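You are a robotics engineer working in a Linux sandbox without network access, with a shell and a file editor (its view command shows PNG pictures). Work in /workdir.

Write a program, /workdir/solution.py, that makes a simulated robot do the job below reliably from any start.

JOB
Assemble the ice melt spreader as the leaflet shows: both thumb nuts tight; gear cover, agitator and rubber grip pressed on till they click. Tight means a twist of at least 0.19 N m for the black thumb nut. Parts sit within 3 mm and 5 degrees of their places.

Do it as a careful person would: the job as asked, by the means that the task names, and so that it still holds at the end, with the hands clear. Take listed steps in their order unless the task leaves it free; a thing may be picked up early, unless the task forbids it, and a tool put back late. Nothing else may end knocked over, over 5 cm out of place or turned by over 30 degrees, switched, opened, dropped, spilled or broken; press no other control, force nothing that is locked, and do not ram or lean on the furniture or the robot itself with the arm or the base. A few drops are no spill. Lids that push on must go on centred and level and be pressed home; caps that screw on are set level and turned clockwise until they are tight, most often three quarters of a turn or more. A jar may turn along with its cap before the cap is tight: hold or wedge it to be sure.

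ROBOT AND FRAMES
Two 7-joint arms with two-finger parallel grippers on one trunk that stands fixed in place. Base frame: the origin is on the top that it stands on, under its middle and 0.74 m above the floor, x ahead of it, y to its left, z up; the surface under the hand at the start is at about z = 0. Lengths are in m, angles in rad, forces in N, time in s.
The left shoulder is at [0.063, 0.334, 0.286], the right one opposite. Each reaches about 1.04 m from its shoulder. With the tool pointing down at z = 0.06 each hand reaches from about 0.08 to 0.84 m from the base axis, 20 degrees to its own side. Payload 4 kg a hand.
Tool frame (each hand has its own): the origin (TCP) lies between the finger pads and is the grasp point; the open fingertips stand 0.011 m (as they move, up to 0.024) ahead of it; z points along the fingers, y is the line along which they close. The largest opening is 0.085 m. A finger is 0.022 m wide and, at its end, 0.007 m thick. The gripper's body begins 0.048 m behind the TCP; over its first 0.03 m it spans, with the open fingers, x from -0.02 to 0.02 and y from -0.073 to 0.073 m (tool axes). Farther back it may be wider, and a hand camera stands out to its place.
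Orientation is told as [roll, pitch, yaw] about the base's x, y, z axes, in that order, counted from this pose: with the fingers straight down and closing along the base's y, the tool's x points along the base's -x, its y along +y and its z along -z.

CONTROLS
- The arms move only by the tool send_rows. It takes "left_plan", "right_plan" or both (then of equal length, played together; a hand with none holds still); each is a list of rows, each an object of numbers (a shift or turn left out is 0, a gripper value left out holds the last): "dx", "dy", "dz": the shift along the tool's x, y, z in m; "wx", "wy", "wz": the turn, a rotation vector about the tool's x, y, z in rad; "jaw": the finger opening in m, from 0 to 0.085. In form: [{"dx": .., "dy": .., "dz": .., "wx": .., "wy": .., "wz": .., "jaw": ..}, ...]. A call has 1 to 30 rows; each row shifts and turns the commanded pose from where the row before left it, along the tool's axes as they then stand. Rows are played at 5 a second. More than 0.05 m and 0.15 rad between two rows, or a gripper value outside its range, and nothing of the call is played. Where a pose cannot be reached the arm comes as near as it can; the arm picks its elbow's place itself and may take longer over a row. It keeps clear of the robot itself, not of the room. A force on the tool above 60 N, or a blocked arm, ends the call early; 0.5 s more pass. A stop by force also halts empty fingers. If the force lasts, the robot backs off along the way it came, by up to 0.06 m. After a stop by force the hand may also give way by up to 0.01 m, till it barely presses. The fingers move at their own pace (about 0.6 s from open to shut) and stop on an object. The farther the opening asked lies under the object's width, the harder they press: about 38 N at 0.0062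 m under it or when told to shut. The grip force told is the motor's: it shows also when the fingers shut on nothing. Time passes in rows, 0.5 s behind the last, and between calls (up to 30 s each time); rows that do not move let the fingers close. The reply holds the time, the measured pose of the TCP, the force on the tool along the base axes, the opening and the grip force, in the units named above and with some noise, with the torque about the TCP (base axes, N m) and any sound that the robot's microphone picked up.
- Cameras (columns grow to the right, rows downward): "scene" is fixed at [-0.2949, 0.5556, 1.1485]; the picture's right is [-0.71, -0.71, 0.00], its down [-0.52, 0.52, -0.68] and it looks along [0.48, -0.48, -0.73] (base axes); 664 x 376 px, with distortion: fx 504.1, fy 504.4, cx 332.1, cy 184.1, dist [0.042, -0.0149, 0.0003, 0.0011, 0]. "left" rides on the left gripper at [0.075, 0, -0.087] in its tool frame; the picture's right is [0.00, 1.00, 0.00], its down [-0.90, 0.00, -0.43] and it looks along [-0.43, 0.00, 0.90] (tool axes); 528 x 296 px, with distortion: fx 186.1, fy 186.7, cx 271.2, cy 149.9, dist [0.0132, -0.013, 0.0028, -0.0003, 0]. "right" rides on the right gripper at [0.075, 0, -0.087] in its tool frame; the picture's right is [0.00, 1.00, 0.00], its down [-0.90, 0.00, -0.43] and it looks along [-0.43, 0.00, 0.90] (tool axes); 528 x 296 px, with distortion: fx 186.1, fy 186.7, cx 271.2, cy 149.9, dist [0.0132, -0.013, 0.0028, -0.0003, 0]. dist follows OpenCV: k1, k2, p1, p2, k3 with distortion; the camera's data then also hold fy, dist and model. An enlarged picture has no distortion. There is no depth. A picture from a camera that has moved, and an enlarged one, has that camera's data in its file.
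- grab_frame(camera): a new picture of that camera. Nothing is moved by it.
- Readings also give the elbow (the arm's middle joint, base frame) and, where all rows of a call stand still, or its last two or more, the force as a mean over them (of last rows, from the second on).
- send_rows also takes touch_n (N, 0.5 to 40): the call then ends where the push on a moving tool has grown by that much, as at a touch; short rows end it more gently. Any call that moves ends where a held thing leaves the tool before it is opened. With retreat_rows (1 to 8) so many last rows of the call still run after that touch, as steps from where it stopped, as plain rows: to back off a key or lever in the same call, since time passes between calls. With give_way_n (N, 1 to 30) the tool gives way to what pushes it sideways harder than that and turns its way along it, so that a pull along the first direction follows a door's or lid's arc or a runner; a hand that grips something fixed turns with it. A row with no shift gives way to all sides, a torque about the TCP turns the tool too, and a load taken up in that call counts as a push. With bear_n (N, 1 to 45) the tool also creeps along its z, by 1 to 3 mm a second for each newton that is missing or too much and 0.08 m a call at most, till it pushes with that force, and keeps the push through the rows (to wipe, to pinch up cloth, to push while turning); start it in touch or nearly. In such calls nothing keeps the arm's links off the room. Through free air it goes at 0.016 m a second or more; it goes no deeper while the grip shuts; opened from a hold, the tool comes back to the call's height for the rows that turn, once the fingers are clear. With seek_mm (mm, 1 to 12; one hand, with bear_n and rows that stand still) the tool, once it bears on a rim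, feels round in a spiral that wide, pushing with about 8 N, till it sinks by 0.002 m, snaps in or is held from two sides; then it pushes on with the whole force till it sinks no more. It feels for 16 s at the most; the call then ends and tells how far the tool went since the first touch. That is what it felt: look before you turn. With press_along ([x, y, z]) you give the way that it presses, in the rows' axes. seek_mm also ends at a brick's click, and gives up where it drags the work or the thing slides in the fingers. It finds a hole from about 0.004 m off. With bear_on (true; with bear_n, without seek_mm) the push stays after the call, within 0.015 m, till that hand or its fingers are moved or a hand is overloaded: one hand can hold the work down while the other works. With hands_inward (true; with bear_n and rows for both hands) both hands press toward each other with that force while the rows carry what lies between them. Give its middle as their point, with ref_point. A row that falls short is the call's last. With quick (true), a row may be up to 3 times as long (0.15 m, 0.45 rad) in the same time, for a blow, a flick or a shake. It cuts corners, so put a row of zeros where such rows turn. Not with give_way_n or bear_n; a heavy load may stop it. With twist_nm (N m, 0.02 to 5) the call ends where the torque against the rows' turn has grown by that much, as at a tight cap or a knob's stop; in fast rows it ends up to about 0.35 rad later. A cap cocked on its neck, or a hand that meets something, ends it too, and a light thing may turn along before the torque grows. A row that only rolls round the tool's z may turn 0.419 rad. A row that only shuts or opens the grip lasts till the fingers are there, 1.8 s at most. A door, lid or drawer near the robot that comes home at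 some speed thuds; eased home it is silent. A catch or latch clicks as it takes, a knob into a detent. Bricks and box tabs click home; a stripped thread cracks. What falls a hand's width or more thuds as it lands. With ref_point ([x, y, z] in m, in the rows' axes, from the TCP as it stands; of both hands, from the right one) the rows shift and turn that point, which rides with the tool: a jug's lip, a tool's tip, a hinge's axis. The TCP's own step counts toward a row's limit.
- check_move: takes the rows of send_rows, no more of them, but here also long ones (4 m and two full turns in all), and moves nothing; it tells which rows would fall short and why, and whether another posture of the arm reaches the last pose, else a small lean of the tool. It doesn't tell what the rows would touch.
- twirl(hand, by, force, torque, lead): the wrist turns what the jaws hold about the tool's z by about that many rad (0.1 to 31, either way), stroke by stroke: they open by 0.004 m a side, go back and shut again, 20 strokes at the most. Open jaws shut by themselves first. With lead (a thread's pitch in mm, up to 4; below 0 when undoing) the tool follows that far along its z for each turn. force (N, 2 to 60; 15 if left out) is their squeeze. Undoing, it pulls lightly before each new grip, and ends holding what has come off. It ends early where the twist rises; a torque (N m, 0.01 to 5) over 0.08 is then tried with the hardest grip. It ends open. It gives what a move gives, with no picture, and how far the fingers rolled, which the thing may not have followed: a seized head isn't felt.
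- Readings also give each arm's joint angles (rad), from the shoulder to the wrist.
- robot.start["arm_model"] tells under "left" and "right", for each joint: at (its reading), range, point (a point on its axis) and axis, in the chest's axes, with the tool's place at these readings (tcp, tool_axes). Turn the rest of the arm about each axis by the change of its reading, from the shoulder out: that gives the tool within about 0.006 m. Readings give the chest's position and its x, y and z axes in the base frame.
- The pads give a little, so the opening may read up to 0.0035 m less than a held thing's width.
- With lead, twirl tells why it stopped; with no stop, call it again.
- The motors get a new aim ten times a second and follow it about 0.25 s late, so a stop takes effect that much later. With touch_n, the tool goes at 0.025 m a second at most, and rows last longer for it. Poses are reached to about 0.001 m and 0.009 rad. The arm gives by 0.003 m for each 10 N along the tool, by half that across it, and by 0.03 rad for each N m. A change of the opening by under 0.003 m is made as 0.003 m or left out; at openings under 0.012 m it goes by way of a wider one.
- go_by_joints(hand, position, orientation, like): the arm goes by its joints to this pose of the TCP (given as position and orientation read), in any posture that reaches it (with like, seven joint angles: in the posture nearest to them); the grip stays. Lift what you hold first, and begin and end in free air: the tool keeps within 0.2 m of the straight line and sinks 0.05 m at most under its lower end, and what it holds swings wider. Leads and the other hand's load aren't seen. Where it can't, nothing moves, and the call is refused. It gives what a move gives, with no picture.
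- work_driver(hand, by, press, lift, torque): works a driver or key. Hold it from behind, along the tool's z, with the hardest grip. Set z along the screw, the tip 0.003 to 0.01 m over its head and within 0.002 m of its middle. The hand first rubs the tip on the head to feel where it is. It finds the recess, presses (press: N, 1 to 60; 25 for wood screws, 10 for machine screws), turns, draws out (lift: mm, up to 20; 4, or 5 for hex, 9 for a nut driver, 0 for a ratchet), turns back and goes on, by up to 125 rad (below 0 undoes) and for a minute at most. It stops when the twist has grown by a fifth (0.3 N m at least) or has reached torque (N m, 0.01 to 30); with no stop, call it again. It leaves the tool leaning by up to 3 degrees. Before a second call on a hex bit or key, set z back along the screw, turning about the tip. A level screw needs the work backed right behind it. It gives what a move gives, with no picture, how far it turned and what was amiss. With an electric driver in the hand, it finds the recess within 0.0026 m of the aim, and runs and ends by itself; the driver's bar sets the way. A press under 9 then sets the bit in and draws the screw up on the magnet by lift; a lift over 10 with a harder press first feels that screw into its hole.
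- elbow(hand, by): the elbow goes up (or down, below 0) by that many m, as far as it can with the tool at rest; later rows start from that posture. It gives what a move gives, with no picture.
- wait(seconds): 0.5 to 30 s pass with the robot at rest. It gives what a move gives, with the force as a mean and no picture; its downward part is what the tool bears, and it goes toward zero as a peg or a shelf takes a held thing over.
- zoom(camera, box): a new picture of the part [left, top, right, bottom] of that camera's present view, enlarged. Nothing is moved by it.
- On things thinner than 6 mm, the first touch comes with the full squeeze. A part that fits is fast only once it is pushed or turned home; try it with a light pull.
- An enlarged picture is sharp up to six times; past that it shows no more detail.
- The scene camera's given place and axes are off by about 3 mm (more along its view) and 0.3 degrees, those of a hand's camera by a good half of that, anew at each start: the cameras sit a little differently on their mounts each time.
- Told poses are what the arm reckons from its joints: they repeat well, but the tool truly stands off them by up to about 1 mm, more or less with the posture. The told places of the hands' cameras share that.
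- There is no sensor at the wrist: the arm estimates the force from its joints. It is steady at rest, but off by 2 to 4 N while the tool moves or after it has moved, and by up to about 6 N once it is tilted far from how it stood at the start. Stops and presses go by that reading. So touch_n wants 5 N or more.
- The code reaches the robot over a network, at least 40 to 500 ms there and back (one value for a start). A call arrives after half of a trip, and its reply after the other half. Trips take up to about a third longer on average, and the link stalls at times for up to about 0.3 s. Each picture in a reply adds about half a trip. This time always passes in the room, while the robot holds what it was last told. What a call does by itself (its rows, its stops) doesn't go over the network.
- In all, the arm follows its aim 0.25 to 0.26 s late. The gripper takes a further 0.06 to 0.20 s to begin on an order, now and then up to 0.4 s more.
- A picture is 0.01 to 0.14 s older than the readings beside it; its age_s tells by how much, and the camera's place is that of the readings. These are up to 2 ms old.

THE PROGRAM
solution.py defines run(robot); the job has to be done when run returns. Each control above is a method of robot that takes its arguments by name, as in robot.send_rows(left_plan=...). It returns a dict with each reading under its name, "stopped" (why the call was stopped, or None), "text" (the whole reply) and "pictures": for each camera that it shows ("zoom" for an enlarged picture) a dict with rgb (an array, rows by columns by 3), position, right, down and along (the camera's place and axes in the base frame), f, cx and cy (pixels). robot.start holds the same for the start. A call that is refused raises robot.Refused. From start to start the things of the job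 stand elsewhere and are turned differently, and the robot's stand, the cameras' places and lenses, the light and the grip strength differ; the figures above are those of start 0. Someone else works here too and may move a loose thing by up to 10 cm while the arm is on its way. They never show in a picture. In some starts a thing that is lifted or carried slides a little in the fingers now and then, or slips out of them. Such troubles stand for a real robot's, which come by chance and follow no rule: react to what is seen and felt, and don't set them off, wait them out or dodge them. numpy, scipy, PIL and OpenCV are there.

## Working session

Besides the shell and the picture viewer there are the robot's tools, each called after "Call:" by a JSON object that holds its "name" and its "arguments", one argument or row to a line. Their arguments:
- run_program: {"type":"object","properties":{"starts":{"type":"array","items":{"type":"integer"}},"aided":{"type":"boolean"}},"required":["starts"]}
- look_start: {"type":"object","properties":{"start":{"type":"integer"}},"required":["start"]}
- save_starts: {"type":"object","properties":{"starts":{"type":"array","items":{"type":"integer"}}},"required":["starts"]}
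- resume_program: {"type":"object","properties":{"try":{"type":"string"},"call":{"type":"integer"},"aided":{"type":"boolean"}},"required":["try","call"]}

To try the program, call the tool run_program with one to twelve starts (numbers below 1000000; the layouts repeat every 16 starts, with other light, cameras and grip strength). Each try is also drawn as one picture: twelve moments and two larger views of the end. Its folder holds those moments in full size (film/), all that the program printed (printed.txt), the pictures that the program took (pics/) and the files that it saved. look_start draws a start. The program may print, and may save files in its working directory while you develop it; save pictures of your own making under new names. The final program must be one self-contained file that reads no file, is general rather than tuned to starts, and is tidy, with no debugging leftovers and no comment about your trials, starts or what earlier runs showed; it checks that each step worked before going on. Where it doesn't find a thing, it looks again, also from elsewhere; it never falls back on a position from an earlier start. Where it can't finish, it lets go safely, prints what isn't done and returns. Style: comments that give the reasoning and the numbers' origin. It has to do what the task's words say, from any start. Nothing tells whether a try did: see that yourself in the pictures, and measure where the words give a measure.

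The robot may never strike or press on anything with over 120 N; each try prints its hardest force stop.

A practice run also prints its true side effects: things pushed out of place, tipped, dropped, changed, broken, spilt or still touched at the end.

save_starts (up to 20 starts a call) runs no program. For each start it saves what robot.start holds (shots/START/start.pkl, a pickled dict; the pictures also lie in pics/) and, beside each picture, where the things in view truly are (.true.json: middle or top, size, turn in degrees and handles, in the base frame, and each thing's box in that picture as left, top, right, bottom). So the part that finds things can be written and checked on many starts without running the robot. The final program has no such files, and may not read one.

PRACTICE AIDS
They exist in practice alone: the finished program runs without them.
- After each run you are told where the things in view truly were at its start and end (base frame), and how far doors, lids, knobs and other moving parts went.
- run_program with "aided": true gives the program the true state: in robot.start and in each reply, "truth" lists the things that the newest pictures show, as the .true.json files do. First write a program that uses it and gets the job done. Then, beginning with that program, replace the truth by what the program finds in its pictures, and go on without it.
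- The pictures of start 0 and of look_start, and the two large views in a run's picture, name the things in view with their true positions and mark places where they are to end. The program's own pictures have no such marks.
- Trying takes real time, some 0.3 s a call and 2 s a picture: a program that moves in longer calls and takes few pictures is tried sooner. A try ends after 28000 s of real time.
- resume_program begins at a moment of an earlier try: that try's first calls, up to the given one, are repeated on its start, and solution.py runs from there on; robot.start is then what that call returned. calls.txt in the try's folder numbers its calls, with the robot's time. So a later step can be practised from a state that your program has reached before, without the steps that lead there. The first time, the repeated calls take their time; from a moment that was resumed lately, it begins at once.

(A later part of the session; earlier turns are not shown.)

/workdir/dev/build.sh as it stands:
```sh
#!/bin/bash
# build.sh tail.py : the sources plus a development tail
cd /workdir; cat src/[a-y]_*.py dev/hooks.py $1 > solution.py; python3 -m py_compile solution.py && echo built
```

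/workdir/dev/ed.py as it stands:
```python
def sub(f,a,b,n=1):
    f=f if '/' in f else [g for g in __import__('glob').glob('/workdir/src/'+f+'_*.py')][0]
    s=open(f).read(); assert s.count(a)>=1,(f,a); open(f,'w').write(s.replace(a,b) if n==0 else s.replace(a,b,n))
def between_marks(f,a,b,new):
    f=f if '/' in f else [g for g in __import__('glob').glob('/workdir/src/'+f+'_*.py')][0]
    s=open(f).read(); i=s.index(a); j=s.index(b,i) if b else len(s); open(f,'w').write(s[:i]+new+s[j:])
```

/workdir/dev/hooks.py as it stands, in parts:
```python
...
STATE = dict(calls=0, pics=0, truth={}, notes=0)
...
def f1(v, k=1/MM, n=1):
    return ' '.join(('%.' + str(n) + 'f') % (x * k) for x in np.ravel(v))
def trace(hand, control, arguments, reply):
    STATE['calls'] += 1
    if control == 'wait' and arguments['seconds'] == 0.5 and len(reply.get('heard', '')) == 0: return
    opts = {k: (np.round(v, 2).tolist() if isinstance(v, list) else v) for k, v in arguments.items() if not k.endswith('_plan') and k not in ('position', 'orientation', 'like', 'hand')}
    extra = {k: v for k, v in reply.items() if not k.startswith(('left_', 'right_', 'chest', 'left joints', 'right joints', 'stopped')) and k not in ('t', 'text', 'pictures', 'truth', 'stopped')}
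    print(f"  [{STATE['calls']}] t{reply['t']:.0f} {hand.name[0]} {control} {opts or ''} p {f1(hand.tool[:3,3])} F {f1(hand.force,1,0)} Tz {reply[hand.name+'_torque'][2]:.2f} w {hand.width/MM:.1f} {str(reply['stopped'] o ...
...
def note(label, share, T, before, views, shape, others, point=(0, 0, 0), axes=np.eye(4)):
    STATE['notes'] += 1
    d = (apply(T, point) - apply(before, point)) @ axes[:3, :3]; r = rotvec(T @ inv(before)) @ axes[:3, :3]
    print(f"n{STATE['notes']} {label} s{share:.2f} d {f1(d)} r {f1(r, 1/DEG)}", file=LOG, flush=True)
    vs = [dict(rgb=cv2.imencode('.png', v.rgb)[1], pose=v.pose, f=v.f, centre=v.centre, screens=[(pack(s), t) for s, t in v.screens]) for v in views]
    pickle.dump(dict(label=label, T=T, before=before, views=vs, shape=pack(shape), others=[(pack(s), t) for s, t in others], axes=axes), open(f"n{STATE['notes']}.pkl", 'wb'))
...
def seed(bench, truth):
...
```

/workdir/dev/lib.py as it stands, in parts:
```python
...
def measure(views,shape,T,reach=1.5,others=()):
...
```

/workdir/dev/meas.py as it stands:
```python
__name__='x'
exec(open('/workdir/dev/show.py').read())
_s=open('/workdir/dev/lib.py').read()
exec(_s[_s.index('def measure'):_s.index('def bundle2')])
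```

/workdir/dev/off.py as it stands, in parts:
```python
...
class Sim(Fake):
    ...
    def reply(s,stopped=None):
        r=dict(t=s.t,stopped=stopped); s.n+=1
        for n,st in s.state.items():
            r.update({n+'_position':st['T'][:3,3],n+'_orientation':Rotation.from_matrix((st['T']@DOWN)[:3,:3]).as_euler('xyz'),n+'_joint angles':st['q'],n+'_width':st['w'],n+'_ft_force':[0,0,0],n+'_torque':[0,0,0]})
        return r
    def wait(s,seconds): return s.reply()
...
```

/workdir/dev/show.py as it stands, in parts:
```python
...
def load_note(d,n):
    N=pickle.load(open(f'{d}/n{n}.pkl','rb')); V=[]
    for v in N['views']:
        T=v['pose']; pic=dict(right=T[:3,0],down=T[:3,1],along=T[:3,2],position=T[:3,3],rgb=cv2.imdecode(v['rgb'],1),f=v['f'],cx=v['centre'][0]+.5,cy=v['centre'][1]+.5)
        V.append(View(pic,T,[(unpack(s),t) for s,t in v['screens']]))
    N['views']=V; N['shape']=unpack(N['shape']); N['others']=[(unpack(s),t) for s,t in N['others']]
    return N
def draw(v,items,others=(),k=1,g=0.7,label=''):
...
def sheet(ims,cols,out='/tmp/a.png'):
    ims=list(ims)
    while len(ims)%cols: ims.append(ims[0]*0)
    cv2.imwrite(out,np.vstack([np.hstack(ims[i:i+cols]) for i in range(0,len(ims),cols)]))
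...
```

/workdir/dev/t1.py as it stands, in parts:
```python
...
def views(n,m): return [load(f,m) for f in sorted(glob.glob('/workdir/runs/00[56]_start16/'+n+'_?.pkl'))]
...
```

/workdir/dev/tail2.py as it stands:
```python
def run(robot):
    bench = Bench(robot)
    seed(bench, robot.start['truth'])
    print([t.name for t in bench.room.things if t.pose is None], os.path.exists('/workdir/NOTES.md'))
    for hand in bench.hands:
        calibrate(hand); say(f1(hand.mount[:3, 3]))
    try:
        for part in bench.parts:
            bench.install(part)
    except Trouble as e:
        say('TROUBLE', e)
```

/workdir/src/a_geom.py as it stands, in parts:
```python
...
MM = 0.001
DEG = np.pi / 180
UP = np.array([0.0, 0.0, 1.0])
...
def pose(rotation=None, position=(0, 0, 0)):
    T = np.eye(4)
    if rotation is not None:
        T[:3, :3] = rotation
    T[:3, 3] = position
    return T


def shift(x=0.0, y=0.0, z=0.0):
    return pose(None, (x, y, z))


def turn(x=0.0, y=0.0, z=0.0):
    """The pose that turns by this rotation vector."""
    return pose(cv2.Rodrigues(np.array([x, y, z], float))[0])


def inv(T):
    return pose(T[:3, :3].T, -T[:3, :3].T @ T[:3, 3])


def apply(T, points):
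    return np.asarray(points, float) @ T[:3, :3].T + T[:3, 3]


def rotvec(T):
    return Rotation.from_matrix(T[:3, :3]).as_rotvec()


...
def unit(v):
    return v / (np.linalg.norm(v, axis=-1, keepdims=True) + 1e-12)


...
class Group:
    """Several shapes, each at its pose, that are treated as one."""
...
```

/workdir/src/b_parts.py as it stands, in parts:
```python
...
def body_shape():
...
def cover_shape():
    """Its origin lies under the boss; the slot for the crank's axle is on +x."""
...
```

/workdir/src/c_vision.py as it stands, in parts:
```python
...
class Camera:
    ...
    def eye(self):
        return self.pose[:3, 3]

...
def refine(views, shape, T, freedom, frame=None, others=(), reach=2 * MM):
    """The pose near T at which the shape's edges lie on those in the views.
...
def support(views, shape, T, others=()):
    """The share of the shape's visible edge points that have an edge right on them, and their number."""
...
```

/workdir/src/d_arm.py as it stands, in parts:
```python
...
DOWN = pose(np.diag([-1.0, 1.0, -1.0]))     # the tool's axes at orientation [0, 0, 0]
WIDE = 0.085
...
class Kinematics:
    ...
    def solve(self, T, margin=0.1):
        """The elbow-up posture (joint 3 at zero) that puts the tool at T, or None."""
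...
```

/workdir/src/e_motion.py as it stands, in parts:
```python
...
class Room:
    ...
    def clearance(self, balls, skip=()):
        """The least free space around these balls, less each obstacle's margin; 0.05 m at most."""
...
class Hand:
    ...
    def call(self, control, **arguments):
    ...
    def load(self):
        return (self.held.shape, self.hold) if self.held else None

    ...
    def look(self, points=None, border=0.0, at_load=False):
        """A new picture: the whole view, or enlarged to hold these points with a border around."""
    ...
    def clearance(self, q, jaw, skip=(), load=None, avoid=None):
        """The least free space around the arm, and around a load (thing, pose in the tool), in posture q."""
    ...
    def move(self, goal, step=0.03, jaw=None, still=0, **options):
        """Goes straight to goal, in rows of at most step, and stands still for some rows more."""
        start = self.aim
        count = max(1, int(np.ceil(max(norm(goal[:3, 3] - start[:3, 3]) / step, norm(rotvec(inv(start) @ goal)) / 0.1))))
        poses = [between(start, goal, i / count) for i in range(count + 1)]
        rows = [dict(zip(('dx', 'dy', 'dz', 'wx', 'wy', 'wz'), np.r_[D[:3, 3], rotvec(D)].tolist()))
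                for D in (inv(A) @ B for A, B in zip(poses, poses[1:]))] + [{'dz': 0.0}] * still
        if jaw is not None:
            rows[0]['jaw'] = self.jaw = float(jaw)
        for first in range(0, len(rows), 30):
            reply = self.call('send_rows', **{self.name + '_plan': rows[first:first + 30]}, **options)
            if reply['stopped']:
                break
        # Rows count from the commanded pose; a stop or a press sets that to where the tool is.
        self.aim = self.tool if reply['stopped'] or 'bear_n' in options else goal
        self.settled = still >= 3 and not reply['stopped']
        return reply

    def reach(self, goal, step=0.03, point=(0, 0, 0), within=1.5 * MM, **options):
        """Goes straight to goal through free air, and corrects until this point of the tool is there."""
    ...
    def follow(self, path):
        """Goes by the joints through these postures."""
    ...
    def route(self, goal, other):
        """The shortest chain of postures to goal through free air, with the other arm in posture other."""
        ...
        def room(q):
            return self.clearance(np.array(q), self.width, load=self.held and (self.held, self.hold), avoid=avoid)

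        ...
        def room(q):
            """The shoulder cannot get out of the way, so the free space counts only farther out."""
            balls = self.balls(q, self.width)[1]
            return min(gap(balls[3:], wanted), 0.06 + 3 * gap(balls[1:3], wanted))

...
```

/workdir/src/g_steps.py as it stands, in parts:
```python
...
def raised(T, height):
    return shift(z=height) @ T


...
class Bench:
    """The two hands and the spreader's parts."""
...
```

Call:
{"name": "run_program", "arguments": {
  "starts": [9],
  "aided": true
}}

```text
start 9: the program ran to its end; ended at 304 s after 183 calls; force stops 0; side effects: none; picture: runs/015_start9/film.png
truly, at the start (base frame, m): spreader body middle [0.353, -0.068, 0.061], turned 4.0 degrees; gear spindle middle [0.465, 0.05, 0.064], turned -124.0 degrees; gear crank middle [0.324, -0.373, 0.025], turned -153.0 degrees; spinner disc middle [0.235, 0.106, 0.011], turned -106.0 degrees; hopper deck middle [0.535, 0.25, 0.009], turned -144.0 degrees; flow disc middle [0.369, 0.186, 0.01], turned 39.0 degrees; hopper middle [0.542, -0.5, 0.04], turned -125.0 degrees; lump sieve middle [0.192, -0.513, 0.012], turned -13.0 degrees; gear cover middle [0.177, -0.13, 0.018], turned 79.0 degrees; black thumb nut middle [0.527, -0.076, 0.008], turned 162.0 degrees; black thumb nut middle [0.485, -0.17, 0.008], turned 38.0 degrees; agitator middle [0.459, -0.241, 0.009], turned -176.0 degrees; rubber grip middle [0.284, -0.17, 0.015], turned 2.0 degrees; crank rest middle [0.51, -0.297, 0.027], turned -90.0 degrees; spindle holder middle [0.465, 0.05, 0.008], turned -124.0 degrees; spreader leaflet middle [0.674, -0.1, 0.133], turned -90.0 degrees
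truly, at the end (base frame, m): spreader body middle [0.353, -0.068, 0.061], turned 4.0 degrees; gear spindle middle [0.378, -0.063, 0.084], turned -149.0 degrees; gear crank middle [0.439, -0.061, 0.038], turned 4.0 degrees; spinner disc middle [0.378, -0.063, 0.101], turned 167.0 degrees; hopper deck middle [0.38, -0.07, 0.148], turned 3.0 degrees; flow disc middle [0.369, 0.186, 0.01], turned 39.0 degrees; hopper middle [0.542, -0.5, 0.04], turned -125.0 degrees; lump sieve middle [0.192, -0.513, 0.012], turned -13.0 degrees; gear cover middle [0.385, -0.063, 0.072], turned 5.0 degrees; black thumb nut middle [0.527, -0.076, 0.008], turned 162.0 degrees; black thumb nut middle [0.485, -0.17, 0.008], turned 38.0 degrees; agitator middle [0.459, -0.241, 0.009], turned -176.0 degrees; rubber grip middle [0.284, -0.17, 0.015], turned 2.0 degrees; spindle holder middle [0.465, 0.05, 0.008], turned -124.0 degrees; spreader leaflet middle [0.674, -0.1, 0.133], turned -90.0 degrees; crank rest middle [0.51, -0.297, 0.027], turned -90.0 degrees
[] True
76.3 0.9 -86.2
75.1 -0.2 -86.5
== gear spindle: left, tilt 0 cost 0.0
width 7.6 of 8.0
entry touched False height 3.4
seat touched True height 3.1
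== gear crank: right, tilt 11 cost 2.3
width 14.0 of 14.5
entry touched False height 4.3
seat touched True height 1.8
== gear cover: left, tilt 0 cost 0.4
width 21.2 of 22.0
entry touched False height 62.8
slide touched False height 17.0
seat touched True height 4.8
pressed height 2.0 None
== spinner disc: right, tilt 0 cost 0.0
width 19.2 of 20.0
entry touched True height 56.4
== hopper deck: left, tilt 0 cost 0.0
width 57.6 of 57.0
entry touched True height 32.5
TROUBLE the spreader body is not where it was
```

```bash
cd /workdir; grep -E "^n|^=|TOUCH|heard" runs/015_start9/log.txt | cut -c1-130 | sed 's/send_rows//; s/stopped in row//' | sed -n 3,60p; python3 dev/show.py 9 3 0.8 8 9:3 11:1 20:1 26:1 27 31:1 37:1 38
```

```text
== gear spindle: left, tilt 0 cost 0.0
n3 gear spindle s0.89 d 0.3 -0.3 0.3 r 0.1 -0.0 0.0
n4 gear spindle s0.92 d 0.0 0.1 0.1 r -0.0 -0.0 -0.0
n5 gear spindle s0.90 d -0.1 -0.1 0.0 r -0.1 -0.0 -0.0
n6 hold s0.96 d -0.1 -0.4 0.1 r 0.2 -0.1 -0.0
n7 body s0.86 d 0.5 0.5 0.4 r 0.0 -0.2 0.2
n8 hold s0.84 d 1.8 0.2 -0.3 r -0.2 1.3 0.0
n9 body s0.87 d 0.1 0.1 0.0 r 0.1 -0.1 -0.0
  [30] t55 l  {'touch_n': 6} p 378.8 -66.2 145.5 F -0 2 0 Tz 0.01 w 7.6  4 (left hand): TOUCH 
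n10 body s0.88 d -0.1 0.2 0.0 r -0.0 0.1 -0.0
n11 check s0.93 d -0.0 0.2 3.0 r -0.5 0.2 -0.0
== gear crank: right, tilt 11 cost 2.3
n12 gear crank s0.89 d -0.2 -0.4 2.6 r 0.8 -1.0 -0.2
n13 gear crank s0.91 d 0.2 0.0 0.2 r -0.1 0.1 -0.1
n14 gear crank s0.84 d 0.2 -0.0 0.3 r 0.1 0.0 -0.0
n15 hold s0.78 d -0.1 -0.0 0.4 r 0.0 -0.1 -0.1
n16 body s0.88 d 0.5 -0.3 0.2 r -0.0 0.1 0.0
n17 hold s0.81 d -0.1 -0.1 0.4 r -0.0 -0.2 -0.1
n18 body s0.86 d -0.1 -0.1 -0.3 r -0.0 0.0 0.1
  [65] t113 r  {'touch_n': 6} p 468.1 -59.1 59.8 F -0 -1 1 Tz 0.17 w 14.0  5 (right hand): TOUCH 
n19 body s0.84 d 0.4 0.2 -0.1 r -0.0 -0.1 -0.0
n20 check s0.95 d 0.2 -0.2 1.3 r 0.2 0.7 0.1
== gear cover: left, tilt 0 cost 0.4
n21 gear cover s0.86 d -0.1 0.4 -0.1 r -0.1 -0.3 -0.2
n22 gear cover s0.90 d -0.0 -0.1 -0.2 r -0.1 -0.2 0.0
n23 gear cover s0.90 d -0.1 -0.3 0.0 r -0.2 0.0 -0.1
n24 hold s0.93 d -0.1 -0.8 -0.0 r 0.5 -0.2 -0.1
n25 body s0.83 d -0.2 0.1 0.1 r 0.1 -0.1 -0.0
n26 spindle s0.85 d 0.1 -0.0 0.1 r -0.1 0.1 -0.0
n27 hold s0.92 d -0.1 -0.1 0.1 r 0.2 -0.2 -0.2
n28 body s0.79 d -0.2 0.1 0.2 r 0.0 0.0 -0.0
n29 spindle s0.84 d 0.2 -0.0 0.1 r -0.2 0.1 -0.0
  [103] t186 l  {'touch_n': 6} p 381.4 -66.4 108.4 F 0 1 -1 Tz 0.05 w 21.2  14 (left hand): TOUCH 
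  [104] t190 l  {'touch_n': 32} p 383.1 -65.4 105.6 F -2 1 2 Tz -0.02 w 21.6  15 (left hand): TOUCH 
n30 body s0.59 d 0.0 -0.1 -0.1 r 0.0 -0.1 -0.0
n31 check s0.88 d -0.3 -0.2 3.6 r -0.6 4.8 0.8
== spinner disc: right, tilt 0 cost 0.0
n32 spinner disc s0.97 d 0.1 1.1 0.6 r -0.0 -0.1 -0.0
n33 spinner disc s0.97 d 0.0 0.0 -0.1 r -0.0 -0.0 0.0
n34 spinner disc s0.94 d 0.1 -0.1 -0.0 r 0.1 -0.0 -0.0
n35 hold s0.97 d -0.1 -0.0 0.1 r 0.2 -0.2 -0.4
n36 body s0.64 d 0.2 0.5 0.2 r -0.0 0.0 0.0
n37 spindle s0.39 d 0.1 0.0 -0.1 r -0.0 0.1 0.0
n38 hold s0.95 d 0.1 0.0 -0.2 r 0.2 0.1 0.2
n39 body s0.72 d -0.0 -0.1 -0.4 r 0.0 -0.0 0.0
n40 spindle s0.44 d 0.3 -0.3 -0.0 r 0.1 0.2 0.0
  [139] t239 r  {'touch_n': 6} p 380.0 -64.9 179.3 F -1 0 -0 Tz 0.25 w 19.2  7 (right hand): TOUCH 
n41 body s0.52 d -0.0 0.1 0.1 r -0.0 0.0 0.1
n42 check s0.30 d 0.5 0.1 2.1 r 0.1 -0.4 -0.1
== hopper deck: left, tilt 0 cost 0.0
n43 hopper deck s0.97 d -0.3 -0.1 0.1 r 0.1 0.0 -0.1
n44 hopper deck s0.94 d 0.1 0.0 0.1 r 0.1 0.0 0.0
n45 hopper deck s0.88 d 0.0 -0.0 0.0 r 0.0 0.0 0.0
n46 hold s0.75 d 0.4 0.1 -0.2 r 0.0 -0.0 0.1
n47 body s0.41 d -0.7 -1.0 0.5 r -0.0 0.4 -0.1
n48 spindle s0.33 d 0.5 -0.2 -0.0 r 0.1 0.3 0.0
n49 hold s0.86 d 0.1 -0.1 -0.1 r 0.0 -0.2 0.2
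n50 body s0.42 d 0.1 -0.0 -0.8 r -0.2 -0.2 0.1
```

View /tmp/a.png

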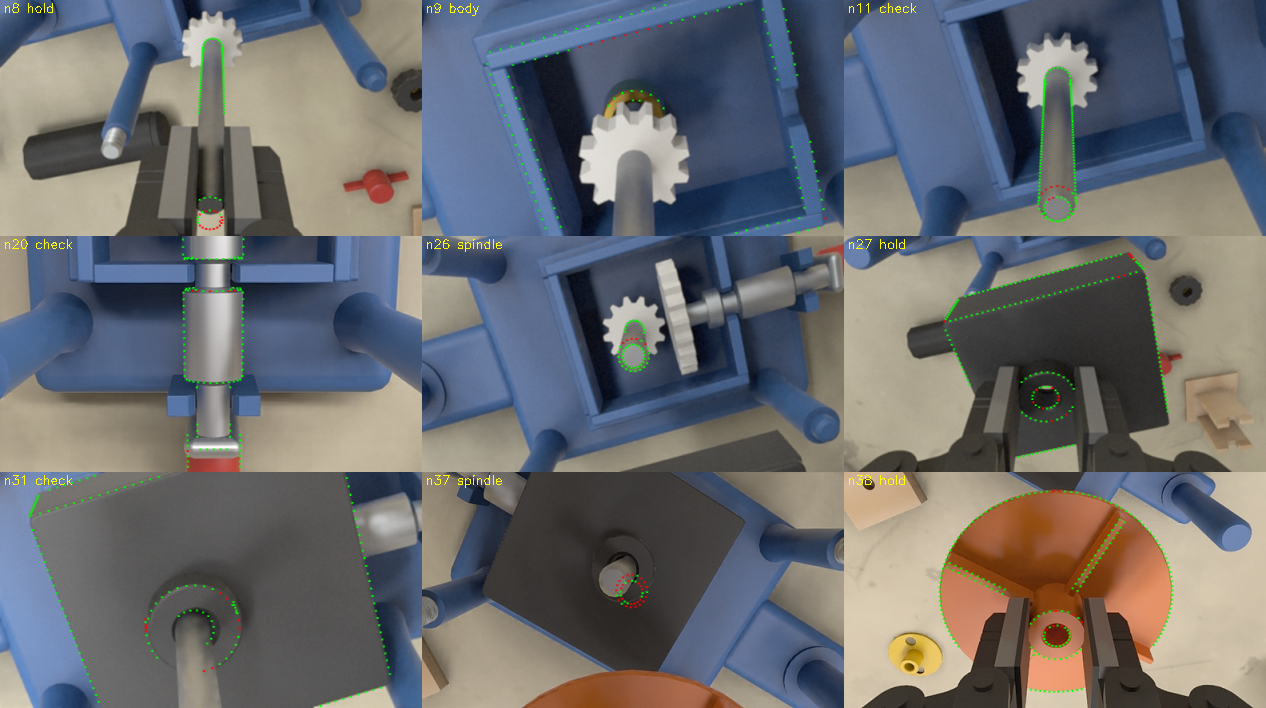

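```bash
cd /workdir; ls runs/005_start16/*.pkl runs/006_start16/*.pkl | sed 's/.*\///; s/.pkl//' | tr '\n' ' '; cat dev/t1.py; cat > /tmp/t.py <<'EOF'
exec(open('/workdir/dev/meas.py').read())
S=cover_shape()
for d in ('/workdir/runs/014_start2','/workdir/runs/015_start9'):
    N=load_note(d,23); V=load_note(d,21)['views']+N['views']
    T=refine(V,S,N['T'],(.002,.002,.002,0,0,.05))
    print(d,T[2,3]); measure(V,S,T)
EOF
python3 /tmp/t.py
```

```text
agitator_0 agitator_1 body_gb body_gb2 body_gb3 body_gb4 body_side body_top crank_rest_0 crank_rest_1 flow_disc_0 flow_disc_1 gear_cover_0 gear_cover_1 gear_crank_0 gear_crank_1 gear_spindle_0 gear_spindle_1 hopper_0 hopper_1 hopper_deck_0 hopper_deck_1 lump_sieve_0 lump_sieve_1 nut_0 nut_1 rubber_grip_0 rubber_grip_1 spinner_disc_0 spinner_disc_1 agitator_2 agitator_3 agitator_4 body_00 body_01 body_02 body_03 body_04 body_05 body_06 body_07 body_08 body_09 body_10 flow_disc_2 flow_disc_3 flow_disc_4 gb_00 gb_01 gb_02 gb_03 gb_04 gb_05 gb_06 gb_07 gb_08 gb_09 gb_10 gear_cover_2 gear_cover_3 gear_cover_4 gear_crank_2 gear_crank_3 gear_crank_4 gear_crank_5 gear_spindle_2 gear_spindle_3 gear_spindle_4 hopper_2 hopper_3 hopper_4 hopper_5 hopper_deck_2 hopper_deck_3 hopper_deck_4 lump_sieve_2 lump_sieve_3 lump_sieve_4 lump_sieve_5 rubber_grip_2 rubber_grip_3 rubber_grip_4 spinner_disc_2 spinner_disc_3 spinner_disc_4 truth exec(open('/workdir/dev/lib.py').read())
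import json
def views(n,m): return [load(f,m) for f in sorted(glob.glob('/workdir/runs/00[56]_start16/'+n+'_?.pkl'))]
T,m=pickle.load(open('/tmp/mR.pkl','rb'))
V=views('gear_crank',m); S=crank_shape()
scan_ring(V,T,(0,0),(5,9),(8,56),n=7)
scan_ring(V,T,(0,0),(16,23),(-4,10),n=4)
scan_ring(V,T,(36,0),(3,9),(62,96),n=6)
scan_line(V,T,1,(-4,4),(-9,-2),(58,70),n=3)
scan_line(V,T,0,(5,25),(3,8),(58,70),n=3)
for s in range(16):
    for t in json.load(open(f'shots/{s}/pics/000_scene.true.json'))['things']+json.load(open(f'shots/{s}/pics/000_right.true.json'))['things']:
        if t['name']=='gear crank': print(s,t['tilt'],t['foot_top_z'],end='; ');break
/workdir/runs/014_start2 0.0003323572510310492
line (-26.5,-34,25.8) (42,-34,25.8) d 0.0 0.4 -0.9 n 102 ok 0.83
line (-26.5,34,25.8) (42,34,25.8) d 0.0 0.1 0.0 n 72 ok 1.00
line (-28.5,-32,25.8) (-28.5,32,25.8) d -0.2 0.0 -1.5 n 64 ok 1.00
line (44,-32,25.8) (44,32,25.8) d -0.1 0.0 0.2 n 76 ok 1.00
line (-26.5,-34,0) (42,-34,0) d 0.0 -0.1 0.0 n 102 ok 0.96
line (-28.3,-33.8,1) (-28.3,-33.8,25) d -0.2 0.1 -0.0 n 31 ok 0.97
line (-28.3,33.8,1) (-28.3,33.8,25) d -0.4 -0.1 0.0 n 1 ok 1.00
line (43.8,-33.8,1) (43.8,-33.8,25) d 0.3 0.0 -0.0 n 36 ok 0.97
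ring (10.8) (35.8) (0,0) d 0.3 0.0 -0.0 -0.1 n 99 ok 0.85
ring (4.8) (35.8) (0,0) d -0.1 0.1 -0.2 0.2 n 60 ok 0.62
wall (10.9) (26) (36) (0,0) d 0.2 0.2 0.0 -0.2 n 30 ok 0.87
/workdir/runs/015_start9 -0.00024450397446689566
line (-26.5,-34,25.8) (42,-34,25.8) d -0.0 -0.5 -0.5 n 72 ok 1.00
line (-26.5,34,25.8) (42,34,25.8) d 0.0 0.1 0.3 n 102 ok 0.89
line (-28.5,-32,25.8) (-28.5,32,25.8) d 0.5 0.0 1.5 n 73 ok 1.00
line (44,-32,25.8) (44,32,25.8) d 0.1 -0.0 -1.7 n 95 ok 1.00
line (-26.5,34,0) (42,34,0) d -0.0 -0.1 -0.4 n 102 ok 1.00
line (-28.3,33.8,1) (-28.3,33.8,25) d -0.4 0.0 -0.0 n 36 ok 0.94
line (43.8,-33.8,1) (43.8,-33.8,25) d 0.3 0.1 0.0 n 1 ok 1.00
line (43.8,33.8,1) (43.8,33.8,25) d 0.1 0.1 -0.0 n 26 ok 0.96
ring (10.8) (35.8) (0,0) d 0.4 -0.0 0.2 0.1 n 99 ok 0.75
ring (4.8) (35.8) (0,0) d 0.3 0.2 0.0 -0.1 n 60 ok 0.70
wall (10.9) (26) (36) (0,0) d 0.2 -0.0 0.0 -0.1 n 30 ok 0.60
```

```bash
cd /workdir; cat >> dev/hooks.py <<'EOF'
def snapshot():
    b = STATE.get('bench')
    if b is None: return
    if 'states' not in STATE:
        STATE['states'] = open('states.pkl', 'wb'); pickle.dump({k: v for k, v in b.robot.start.items()}, STATE['states'])
    s = dict(call=STATE['calls'], wall=b.room.wall, things=[(t.pose, getattr(t, 'fitted', None), t.margin) for t in b.room.things],
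             hands=[(h.mount, h.held and b.parts.index(h.held), h.hold) for h in b.hands])
    pickle.dump(s, STATE['states']); STATE['states'].flush()
class Shim:
    def __init__(self, robot, start): self._r, self.start = robot, start
    def __getattr__(self, k): return getattr(self._r, k)
def restore(robot, run, call):
    f = open(f'/workdir/runs/{run}/states.pkl', 'rb'); start = pickle.load(f); last = None
    while True:
        try: s = pickle.load(f)
        except EOFError: break
        last = s
        if s['call'] > call: break
    b = Bench(Shim(robot, start)); b.room.wall = last['wall']
    for t, (T, fitted, margin) in zip(b.room.things, last['things']):
        t.pose, t.margin = T, margin
        if isinstance(t, Part): t.fitted = fitted
    r = robot.wait(seconds=0.5)
    for h, (mount, held, hold) in zip(b.hands, last['hands']):
        h.note(r); h.mount, h.held, h.hold, h.aim, h.jaw = mount, None if held is None else b.parts[held], hold, h.tool, h.width
    STATE['calls'] = call + 1; STATE['bench'] = b
    return b
EOF
python3 - <<'EOF'
exec(open('dev/ed.py').read())
sub('dev/hooks.py',"    STATE['calls'] += 1\n    if control","    STATE['calls'] += 1; snapshot()\n    if control")
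sub('dev/tail2.py',"    bench = Bench(robot)\n","    bench = STATE['bench'] = Bench(robot)\n")
EOF
cat > /tmp/t.py <<'EOF'
def run(robot):
    b = Bench(Shim(robot, pickle.load(open('/workdir/shots/9/start.pkl','rb')))); h = b.hands[0]
    r = robot.wait(seconds=0.5); h.note(r); h.aim = h.tool
    base = raised(h.tool, -0.006); print(f1(h.tool[:3,3]), f1(rotvec(h.tool@DOWN),1/DEG))
    for dx, dy in ((0,0),(-.7,0),(-1.4,0),(-2.1,0),(.7,0),(1.4,0),(-.7,.8),(-.7,-.8)):
        h.reach(shift(dx*MM, dy*MM) @ base, within=0.3*MM); p = h.tool[:3,3].copy()
        h.move(raised(h.aim, -0.02), step=0.001, touch_n=6)
        print(dx, dy, 'from', f1(p), 'to', f1(h.tool[:3,3]), h.reply.get('heard'))
    h.reach(shift(-.7*MM, 0) @ base, within=0.3*MM)
    h.move(raised(h.aim, -0.02), step=0.001, touch_n=6)
    for f in (12, 20, 30, 40):
        h.move(raised(h.aim, -0.028), step=0.001, touch_n=f)
        print(f, f1(h.tool[:3,3]), f1(rotvec(h.tool@DOWN),1/DEG), h.reply.get('heard'))
EOF
dev/build.sh /tmp/t.py; sed -n 101,104p runs/015_start9/calls.txt
```

```text
built
101 178.9 s send_rows
102 182.6 s send_rows
103 185.9 s send_rows
104 189.6 s send_rows
```

Call:
{"name": "resume_program", "arguments": {
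  "try": "015_start9",
  "call": 102,
  "aided": true
}}

```text
start 9: the program ran to its end; ended at 268 s after 45 calls; force stops 0; side effects: spread cover is still touched; picture: runs/016_start9/film.png
truly, at the start (base frame, m): spreader body middle [0.353, -0.068, 0.061], turned 4.0 degrees; gear spindle middle [0.465, 0.05, 0.064], turned -124.0 degrees; gear crank middle [0.324, -0.373, 0.025], turned -153.0 degrees; spinner disc middle [0.235, 0.106, 0.011], turned -106.0 degrees; hopper deck middle [0.535, 0.25, 0.009], turned -144.0 degrees; flow disc middle [0.369, 0.186, 0.01], turned 39.0 degrees; hopper middle [0.542, -0.5, 0.04], turned -125.0 degrees; lump sieve middle [0.192, -0.513, 0.012], turned -13.0 degrees; gear cover middle [0.177, -0.13, 0.018], turned 79.0 degrees; black thumb nut middle [0.527, -0.076, 0.008], turned 162.0 degrees; black thumb nut middle [0.485, -0.17, 0.008], turned 38.0 degrees; agitator middle [0.459, -0.241, 0.009], turned -176.0 degrees; rubber grip middle [0.284, -0.17, 0.015], turned 2.0 degrees; crank rest middle [0.51, -0.297, 0.027], turned -90.0 degrees; spindle holder middle [0.465, 0.05, 0.008], turned -124.0 degrees; spreader leaflet middle [0.674, -0.1, 0.133], turned -90.0 degrees
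truly, at the end (base frame, m): spreader body middle [0.353, -0.068, 0.061], turned 4.0 degrees; gear spindle middle [0.38, -0.067, 0.084], turned -146.0 degrees; gear crank middle [0.439, -0.061, 0.038], turned 5.0 degrees; spinner disc middle [0.235, 0.106, 0.011], turned -106.0 degrees; hopper deck middle [0.535, 0.25, 0.009], turned -144.0 degrees; flow disc middle [0.369, 0.186, 0.01], turned 39.0 degrees; hopper middle [0.542, -0.5, 0.04], turned -125.0 degrees; lump sieve middle [0.192, -0.513, 0.012], turned -13.0 degrees; gear cover middle [0.388, -0.066, 0.074], turned 11.0 degrees; black thumb nut middle [0.527, -0.076, 0.008], turned 162.0 degrees; black thumb nut middle [0.485, -0.17, 0.008], turned 38.0 degrees; agitator middle [0.459, -0.241, 0.009], turned -176.0 degrees; rubber grip middle [0.284, -0.17, 0.015], turned 2.0 degrees; spindle holder middle [0.465, 0.05, 0.008], turned -124.0 degrees; crank rest middle [0.51, -0.297, 0.027], turned -90.0 degrees; spreader leaflet middle [0.674, -0.1, 0.133], turned -90.0 degrees
380.0 -66.7 121.2 0.9 -0.9 -101.1
0 0 from 379.3 -67.0 115.4 to 380.4 -66.9 108.5 None
-0.7 0 from 379.7 -66.9 115.2 to 379.6 -66.6 108.4 None
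-1.4 0 from 378.6 -65.9 115.6 to 378.9 -66.4 108.5 None
-2.1 0 from 378.0 -66.6 114.8 to 378.0 -66.6 108.4 None
0.7 0 from 380.4 -66.9 114.8 to 380.9 -67.1 108.6 None
1.4 0 from 380.9 -66.7 115.6 to 381.2 -66.9 108.4 None
-0.7 0.8 from 380.0 -66.0 115.0 to 380.2 -66.1 108.6 None
-0.7 -0.8 from 379.8 -67.3 114.8 to 379.9 -67.8 108.2 None
12 380.1 -66.9 108.3 0.9 -0.9 -101.1 None
20 379.9 -67.1 106.4 0.8 -1.1 -101.2 None
30 380.0 -67.3 106.2 0.8 -1.1 -101.2 None
40 380.2 -67.3 106.0 0.8 -0.8 -101.3 None
```

```bash
cd /workdir; cat > /tmp/t.py <<'EOF'
def aimed(hand, target, az, el, dist):
    d = np.array([np.cos(el*DEG)*np.cos(az*DEG), np.cos(el*DEG)*np.sin(az*DEG), np.sin(el*DEG)])
    z = -d; x = unit(np.cross(z, UP)); y = np.cross(z, x)
    return [pose(np.c_[s*x, s*y, z], target + dist*d) @ inv(hand.mount) for s in (1, -1)]
def run(robot):
    b = Bench(Shim(robot, pickle.load(open('/workdir/shots/9/start.pkl','rb')))); h, g = b.hands
    seed(b, json.load(open('/workdir/shots/9/pics/000_scene.true.json'))['things'])
    for p in b.parts[:3]: p.pose = None
    r = robot.wait(seconds=0.5)
    for k in b.hands: k.note(r); k.aim = k.tool; 
    h.mount = pickle.load(open('/workdir/runs/015_start9/n27.pkl','rb')); h.mount = inv(h.mount['axes']) @ h.mount['views'][0]['pose']
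    g.mount = pickle.load(open('/workdir/runs/015_start9/n38.pkl','rb')); g.mount = inv(g.mount['axes']) @ g.mount['views'][0]['pose']
    c = apply(b.body.pose, (0.007, 0, 0.06)); views = [h.look(c, 0.06, at_load=True)]
    print([(t['name'], t['centre'], t['yaw'], t['tilt']) for t in robot.zoom(camera='left', box=[0,0,528,296])['truth'] if 'cover' in t['name']])
    for az, el in ((-86, 15), (-110, 20), (-160, 20), (-40, 20), (-10, 25)):
        for T in aimed(g, c, az, el, 0.27):
            q = g.arm.solve(T)
            if q is None or g.clearance(q, WIDE) < 0.005: continue
            path = g.route(q, h.q)
            if path: g.follow(path); views.append(g.look(c, 0.03)); print(az, el); break
    note('side', 1, b.body.pose, b.body.pose, views, b.body.shape, ())
import json
EOF
dev/build.sh /tmp/t.py
```

```text
built
```

Call:
{"name": "resume_program", "arguments": {
  "try": "015_start9",
  "call": 103,
  "aided": true
}}

```text
start 9: the program ran to its end; ended at 198 s after 10 calls; force stops 0; side effects: spread cover is still touched; picture: runs/017_start9/film.png
truly, at the start (base frame, m): spreader body middle [0.353, -0.068, 0.061], turned 4.0 degrees; gear spindle middle [0.465, 0.05, 0.064], turned -124.0 degrees; gear crank middle [0.324, -0.373, 0.025], turned -153.0 degrees; spinner disc middle [0.235, 0.106, 0.011], turned -106.0 degrees; hopper deck middle [0.535, 0.25, 0.009], turned -144.0 degrees; flow disc middle [0.369, 0.186, 0.01], turned 39.0 degrees; hopper middle [0.542, -0.5, 0.04], turned -125.0 degrees; lump sieve middle [0.192, -0.513, 0.012], turned -13.0 degrees; gear cover middle [0.177, -0.13, 0.018], turned 79.0 degrees; black thumb nut middle [0.527, -0.076, 0.008], turned 162.0 degrees; black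 thumb nut middle [0.485, -0.17, 0.008], turned 38.0 degrees; agitator middle [0.459, -0.241, 0.009], turned -176.0 degrees; rubber grip middle [0.284, -0.17, 0.015], turned 2.0 degrees; crank rest middle [0.51, -0.297, 0.027], turned -90.0 degrees; spindle holder middle [0.465, 0.05, 0.008], turned -124.0 degrees; spreader leaflet middle [0.674, -0.1, 0.133], turned -90.0 degrees
truly, at the end (base frame, m): spreader body middle [0.353, -0.068, 0.061], turned 4.0 degrees; gear crank middle [0.439, -0.061, 0.038], turned 4.0 degrees; spinner disc middle [0.235, 0.106, 0.011], turned -106.0 degrees; hopper deck middle [0.535, 0.25, 0.009], turned -144.0 degrees; flow disc middle [0.369, 0.186, 0.01], turned 39.0 degrees; hopper middle [0.542, -0.5, 0.04], turned -125.0 degrees; lump sieve middle [0.192, -0.513, 0.012], turned -13.0 degrees; gear cover middle [0.388, -0.065, 0.074], turned 6.0 degrees; black thumb nut middle [0.527, -0.076, 0.008], turned 162.0 degrees; black thumb nut middle [0.485, -0.17, 0.008], turned 38.0 degrees; agitator middle [0.459, -0.241, 0.009], turned -176.0 degrees; rubber grip middle [0.284, -0.17, 0.015], turned 2.0 degrees; spindle holder middle [0.465, 0.05, 0.008], turned -124.0 degrees; spreader leaflet middle [0.674, -0.1, 0.133], turned -90.0 degrees; crank rest middle [0.51, -0.297, 0.027], turned -90.0 degrees
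[('gear cover', [0.388, -0.065, 0.074], 6.0, 0)]
-86 15
-40 20
```

```bash
cd /workdir; RAW=1 python3 dev/show.py 9 2 1.2 1
```

```text
(no output)
```

View /tmp/a.png

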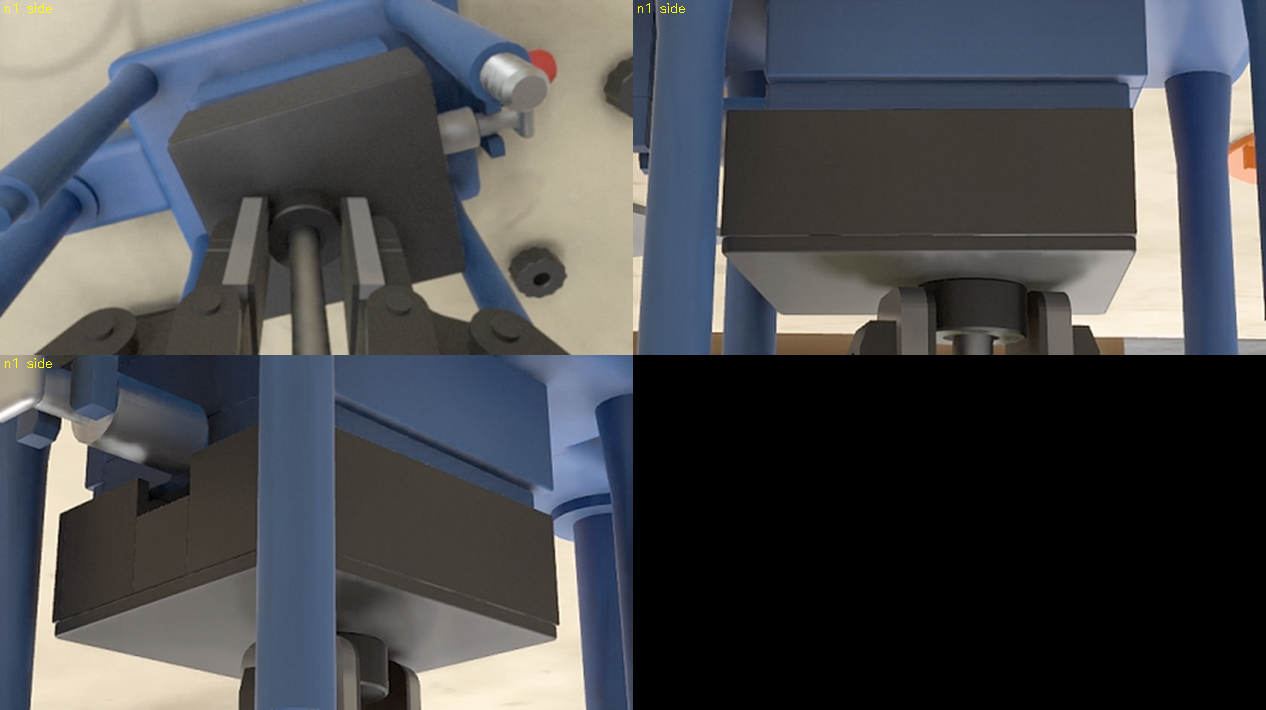

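```bash
cd /workdir; cat > /tmp/t.py <<'EOF'
def run(robot):
    b = Bench(Shim(robot, pickle.load(open('/workdir/shots/9/start.pkl','rb')))); h = b.hands[0]
    r = robot.wait(seconds=0.5); h.note(r); h.aim = h.tool
    def show(l):
        tr = {t['name']: t for t in robot.zoom(camera='left', box=[0,0,528,296])['truth']}
        print(l, 't%.0f' % h.reply['t'], f1(h.tool[:3,3]), f1(rotvec(h.tool@DOWN),1/DEG), f1(h.force,1,0), h.reply.get('heard'), str(h.reply['stopped'])[:200], [(tr[n]['centre'], tr[n]['yaw'], tr[n]['tilt']) for n in ('gear cover', 'spreader body')])
    show('start')
    h.call('send_rows', left_plan=[{'dz': 0.0}]*3, bear_n=15, seek_mm=3); show('seek'); print(h.reply['text'][-500:])
    for k in range(2):
        a = np.r_[0, np.radians(3)*np.sin(np.arange(1, 29)*2*np.pi/14)]
        h.call('send_rows', left_plan=[{'wz': float(d)} for d in np.diff(a)], bear_n=8); show('wiggle')
    h.call('send_rows', left_plan=[{'dz': 0.0}]*8, bear_n=30); show('press')
EOF
dev/build.sh /tmp/t.py
```

```text
built
```

Call:
{"name": "resume_program", "arguments": {
  "try": "015_start9",
  "call": 103,
  "aided": true
}}

```text
start 9: the program ran to its end; ended at 220 s after 10 calls; force stops 0; side effects: spread cover is still touched; picture: runs/018_start9/film.png
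truly, at the start (base frame, m): spreader body middle [0.353, -0.068, 0.061], turned 4.0 degrees; gear spindle middle [0.465, 0.05, 0.064], turned -124.0 degrees; gear crank middle [0.324, -0.373, 0.025], turned -153.0 degrees; spinner disc middle [0.235, 0.106, 0.011], turned -106.0 degrees; hopper deck middle [0.535, 0.25, 0.009], turned -144.0 degrees; flow disc middle [0.369, 0.186, 0.01], turned 39.0 degrees; hopper middle [0.542, -0.5, 0.04], turned -125.0 degrees; lump sieve middle [0.192, -0.513, 0.012], turned -13.0 degrees; gear cover middle [0.177, -0.13, 0.018], turned 79.0 degrees; black thumb nut middle [0.527, -0.076, 0.008], turned 162.0 degrees; black thumb nut middle [0.485, -0.17, 0.008], turned 38.0 degrees; agitator middle [0.459, -0.241, 0.009], turned -176.0 degrees; rubber grip middle [0.284, -0.17, 0.015], turned 2.0 degrees; crank rest middle [0.51, -0.297, 0.027], turned -90.0 degrees; spindle holder middle [0.465, 0.05, 0.008], turned -124.0 degrees; spreader leaflet middle [0.674, -0.1, 0.133], turned -90.0 degrees
truly, at the end (base frame, m): spreader body middle [0.358, -0.069, 0.061], turned 6.0 degrees; gear spindle middle [0.38, -0.067, 0.084], turned -143.0 degrees; gear crank middle [0.444, -0.06, 0.038], turned 7.0 degrees; spinner disc middle [0.235, 0.106, 0.011], turned -106.0 degrees; hopper deck middle [0.535, 0.25, 0.009], turned -144.0 degrees; flow disc middle [0.369, 0.186, 0.01], turned 39.0 degrees; hopper middle [0.542, -0.5, 0.04], turned -125.0 degrees; lump sieve middle [0.192, -0.513, 0.012], turned -13.0 degrees; gear cover middle [0.387, -0.066, 0.071], turned 7.0 degrees; black thumb nut middle [0.527, -0.076, 0.008], turned 162.0 degrees; black thumb nut middle [0.485, -0.17, 0.008], turned 38.0 degrees;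 agitator middle [0.459, -0.241, 0.009], turned -176.0 degrees; rubber grip middle [0.284, -0.17, 0.015], turned 2.0 degrees; spindle holder middle [0.465, 0.05, 0.008], turned -124.0 degrees; crank rest middle [0.51, -0.297, 0.027], turned -90.0 degrees; spreader leaflet middle [0.674, -0.1, 0.133], turned -90.0 degrees
start t187 380.8 -65.9 108.4 0.9 -0.9 -101.1 -0 -0 -1 None None [([0.388, -0.065, 0.074], 6.0, 0), ([0.353, -0.068, 0.061], 4.0, 0)]
seek t204 380.4 -65.8 105.9 1.2 -1.1 -103.2 1 3 6 None None [([0.388, -0.065, 0.074], 9.0, 2), ([0.358, -0.069, 0.061], 6.0, 0)]
orce: [-0.1, -2.1, -0.9]
right_mean force: [-0.06, -2.11, -0.98]
right_torque: [0.3, 0.01, 0.43]
right_width: 0.0848
right_finger_force: 0.1
right_joint angles: [-0.524, -0.845, -0.003, 1.696, 0.002, 1.602, -0.002]
right_elbow: [-0.2151, -0.1771, 0.5652]
left joints allow a turn about the tool's z of: [6.109, -1.571]
the left tool went since the first touch: [-0.0006, 0.0004, -0.0026]
chest position: [0.0002, -0.0002, 0.2858]
chest axes: [[1.0, 0.0, 0.0001], [0.0, 1.0, 0.0], [-0.0001, 0.0, 1.0]]
wiggle t211 378.6 -67.4 103.9 1.2 -1.3 -102.7 -1 1 8 None None [([0.387, -0.066, 0.072], 7.0, 4), ([0.358, -0.069, 0.061], 6.0, 0)]
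wiggle t217 379.0 -67.4 104.1 1.2 -1.0 -102.9 -0 -0 8 None None [([0.387, -0.066, 0.072], 7.0, 4), ([0.358, -0.069, 0.061], 6.0, 0)]
press t220 378.2 -67.7 102.9 1.8 -1.6 -102.9 -6 6 30 None None [([0.387, -0.066, 0.071], 7.0, 5), ([0.358, -0.069, 0.061], 6.0, 0)]
```

```bash
cd /workdir; cat > /tmp/t.py <<'EOF'
exec(open('/workdir/dev/meas.py').read())
N=load_note('/workdir/runs/017_start9',1); V=N['views']; S=cover_shape(); B=body_shape()
P=load_note('/workdir/runs/015_start9',28); Tb=P['T']
for vs in (V[:1],V[1:]):
    Tc=Tb@shift(.001,0,.056)@turn(z=.02)
    T=refine(vs,B,Tb,(.002,.002,.002,0.003,0.003,.02),others=[(S,Tc)])
    Tc=refine(vs,S,Tc,(.002,.002,.002,0.01,0.01,.03),others=[(B,T)])
    R=inv(T)@Tc; print(np.round((inv(Tb)@T)[:3,3]/MM,1),np.round(rotvec(inv(Tb)@T)/DEG,2),'cover',np.round(R[:3,3]/MM,1),np.round(rotvec(R)/DEG,2),support(vs,B,T,[(S,Tc)]),support(vs,S,Tc,[(B,T)]))
H=load_note('/workdir/runs/015_start9',27); hold=inv(H['axes'])@H['T']
tool=V[0].pose@inv(inv(H['axes'])@H['views'][0].pose); R=inv(Tb)@tool@hold
print('expected',np.round(R[:3,3]/MM,1),np.round(rotvec(R)/DEG,2))
sheet([draw(v,[(Group([(B,np.eye(4)),(S,inv(T)@Tc)]),T)],k=1.25,g=.55)[::-1,::-1] for v in V[1:]]+[draw(v,[],k=1.25,g=.6) for v in [load_note('/workdir/runs/015_start9',7)['views'][1],load_note('/workdir/runs/015_start9',16)['views'][1]]],2)
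EOF
python3 /tmp/t.py
```

```text
[-0.8 -0.1 -0.2] [-0.13  0.1  -0.03] cover [ 1.7 -0.2 55.8] [0.02 0.34 1.59] (np.float64(0.7276995305164319), 213) (np.float64(0.8125), 192)
[ 0.  -0.1  0. ] [ 0.04  0.16 -0.1 ] cover [ 1.4  0.4 55.1] [0.02 0.06 1.62] (np.float64(0.8773584905660378), 212) (np.float64(0.8746928746928747), 407)
expected [ 1.2 -0.1 54.8] [-0.15  0.04 -0.01]
```

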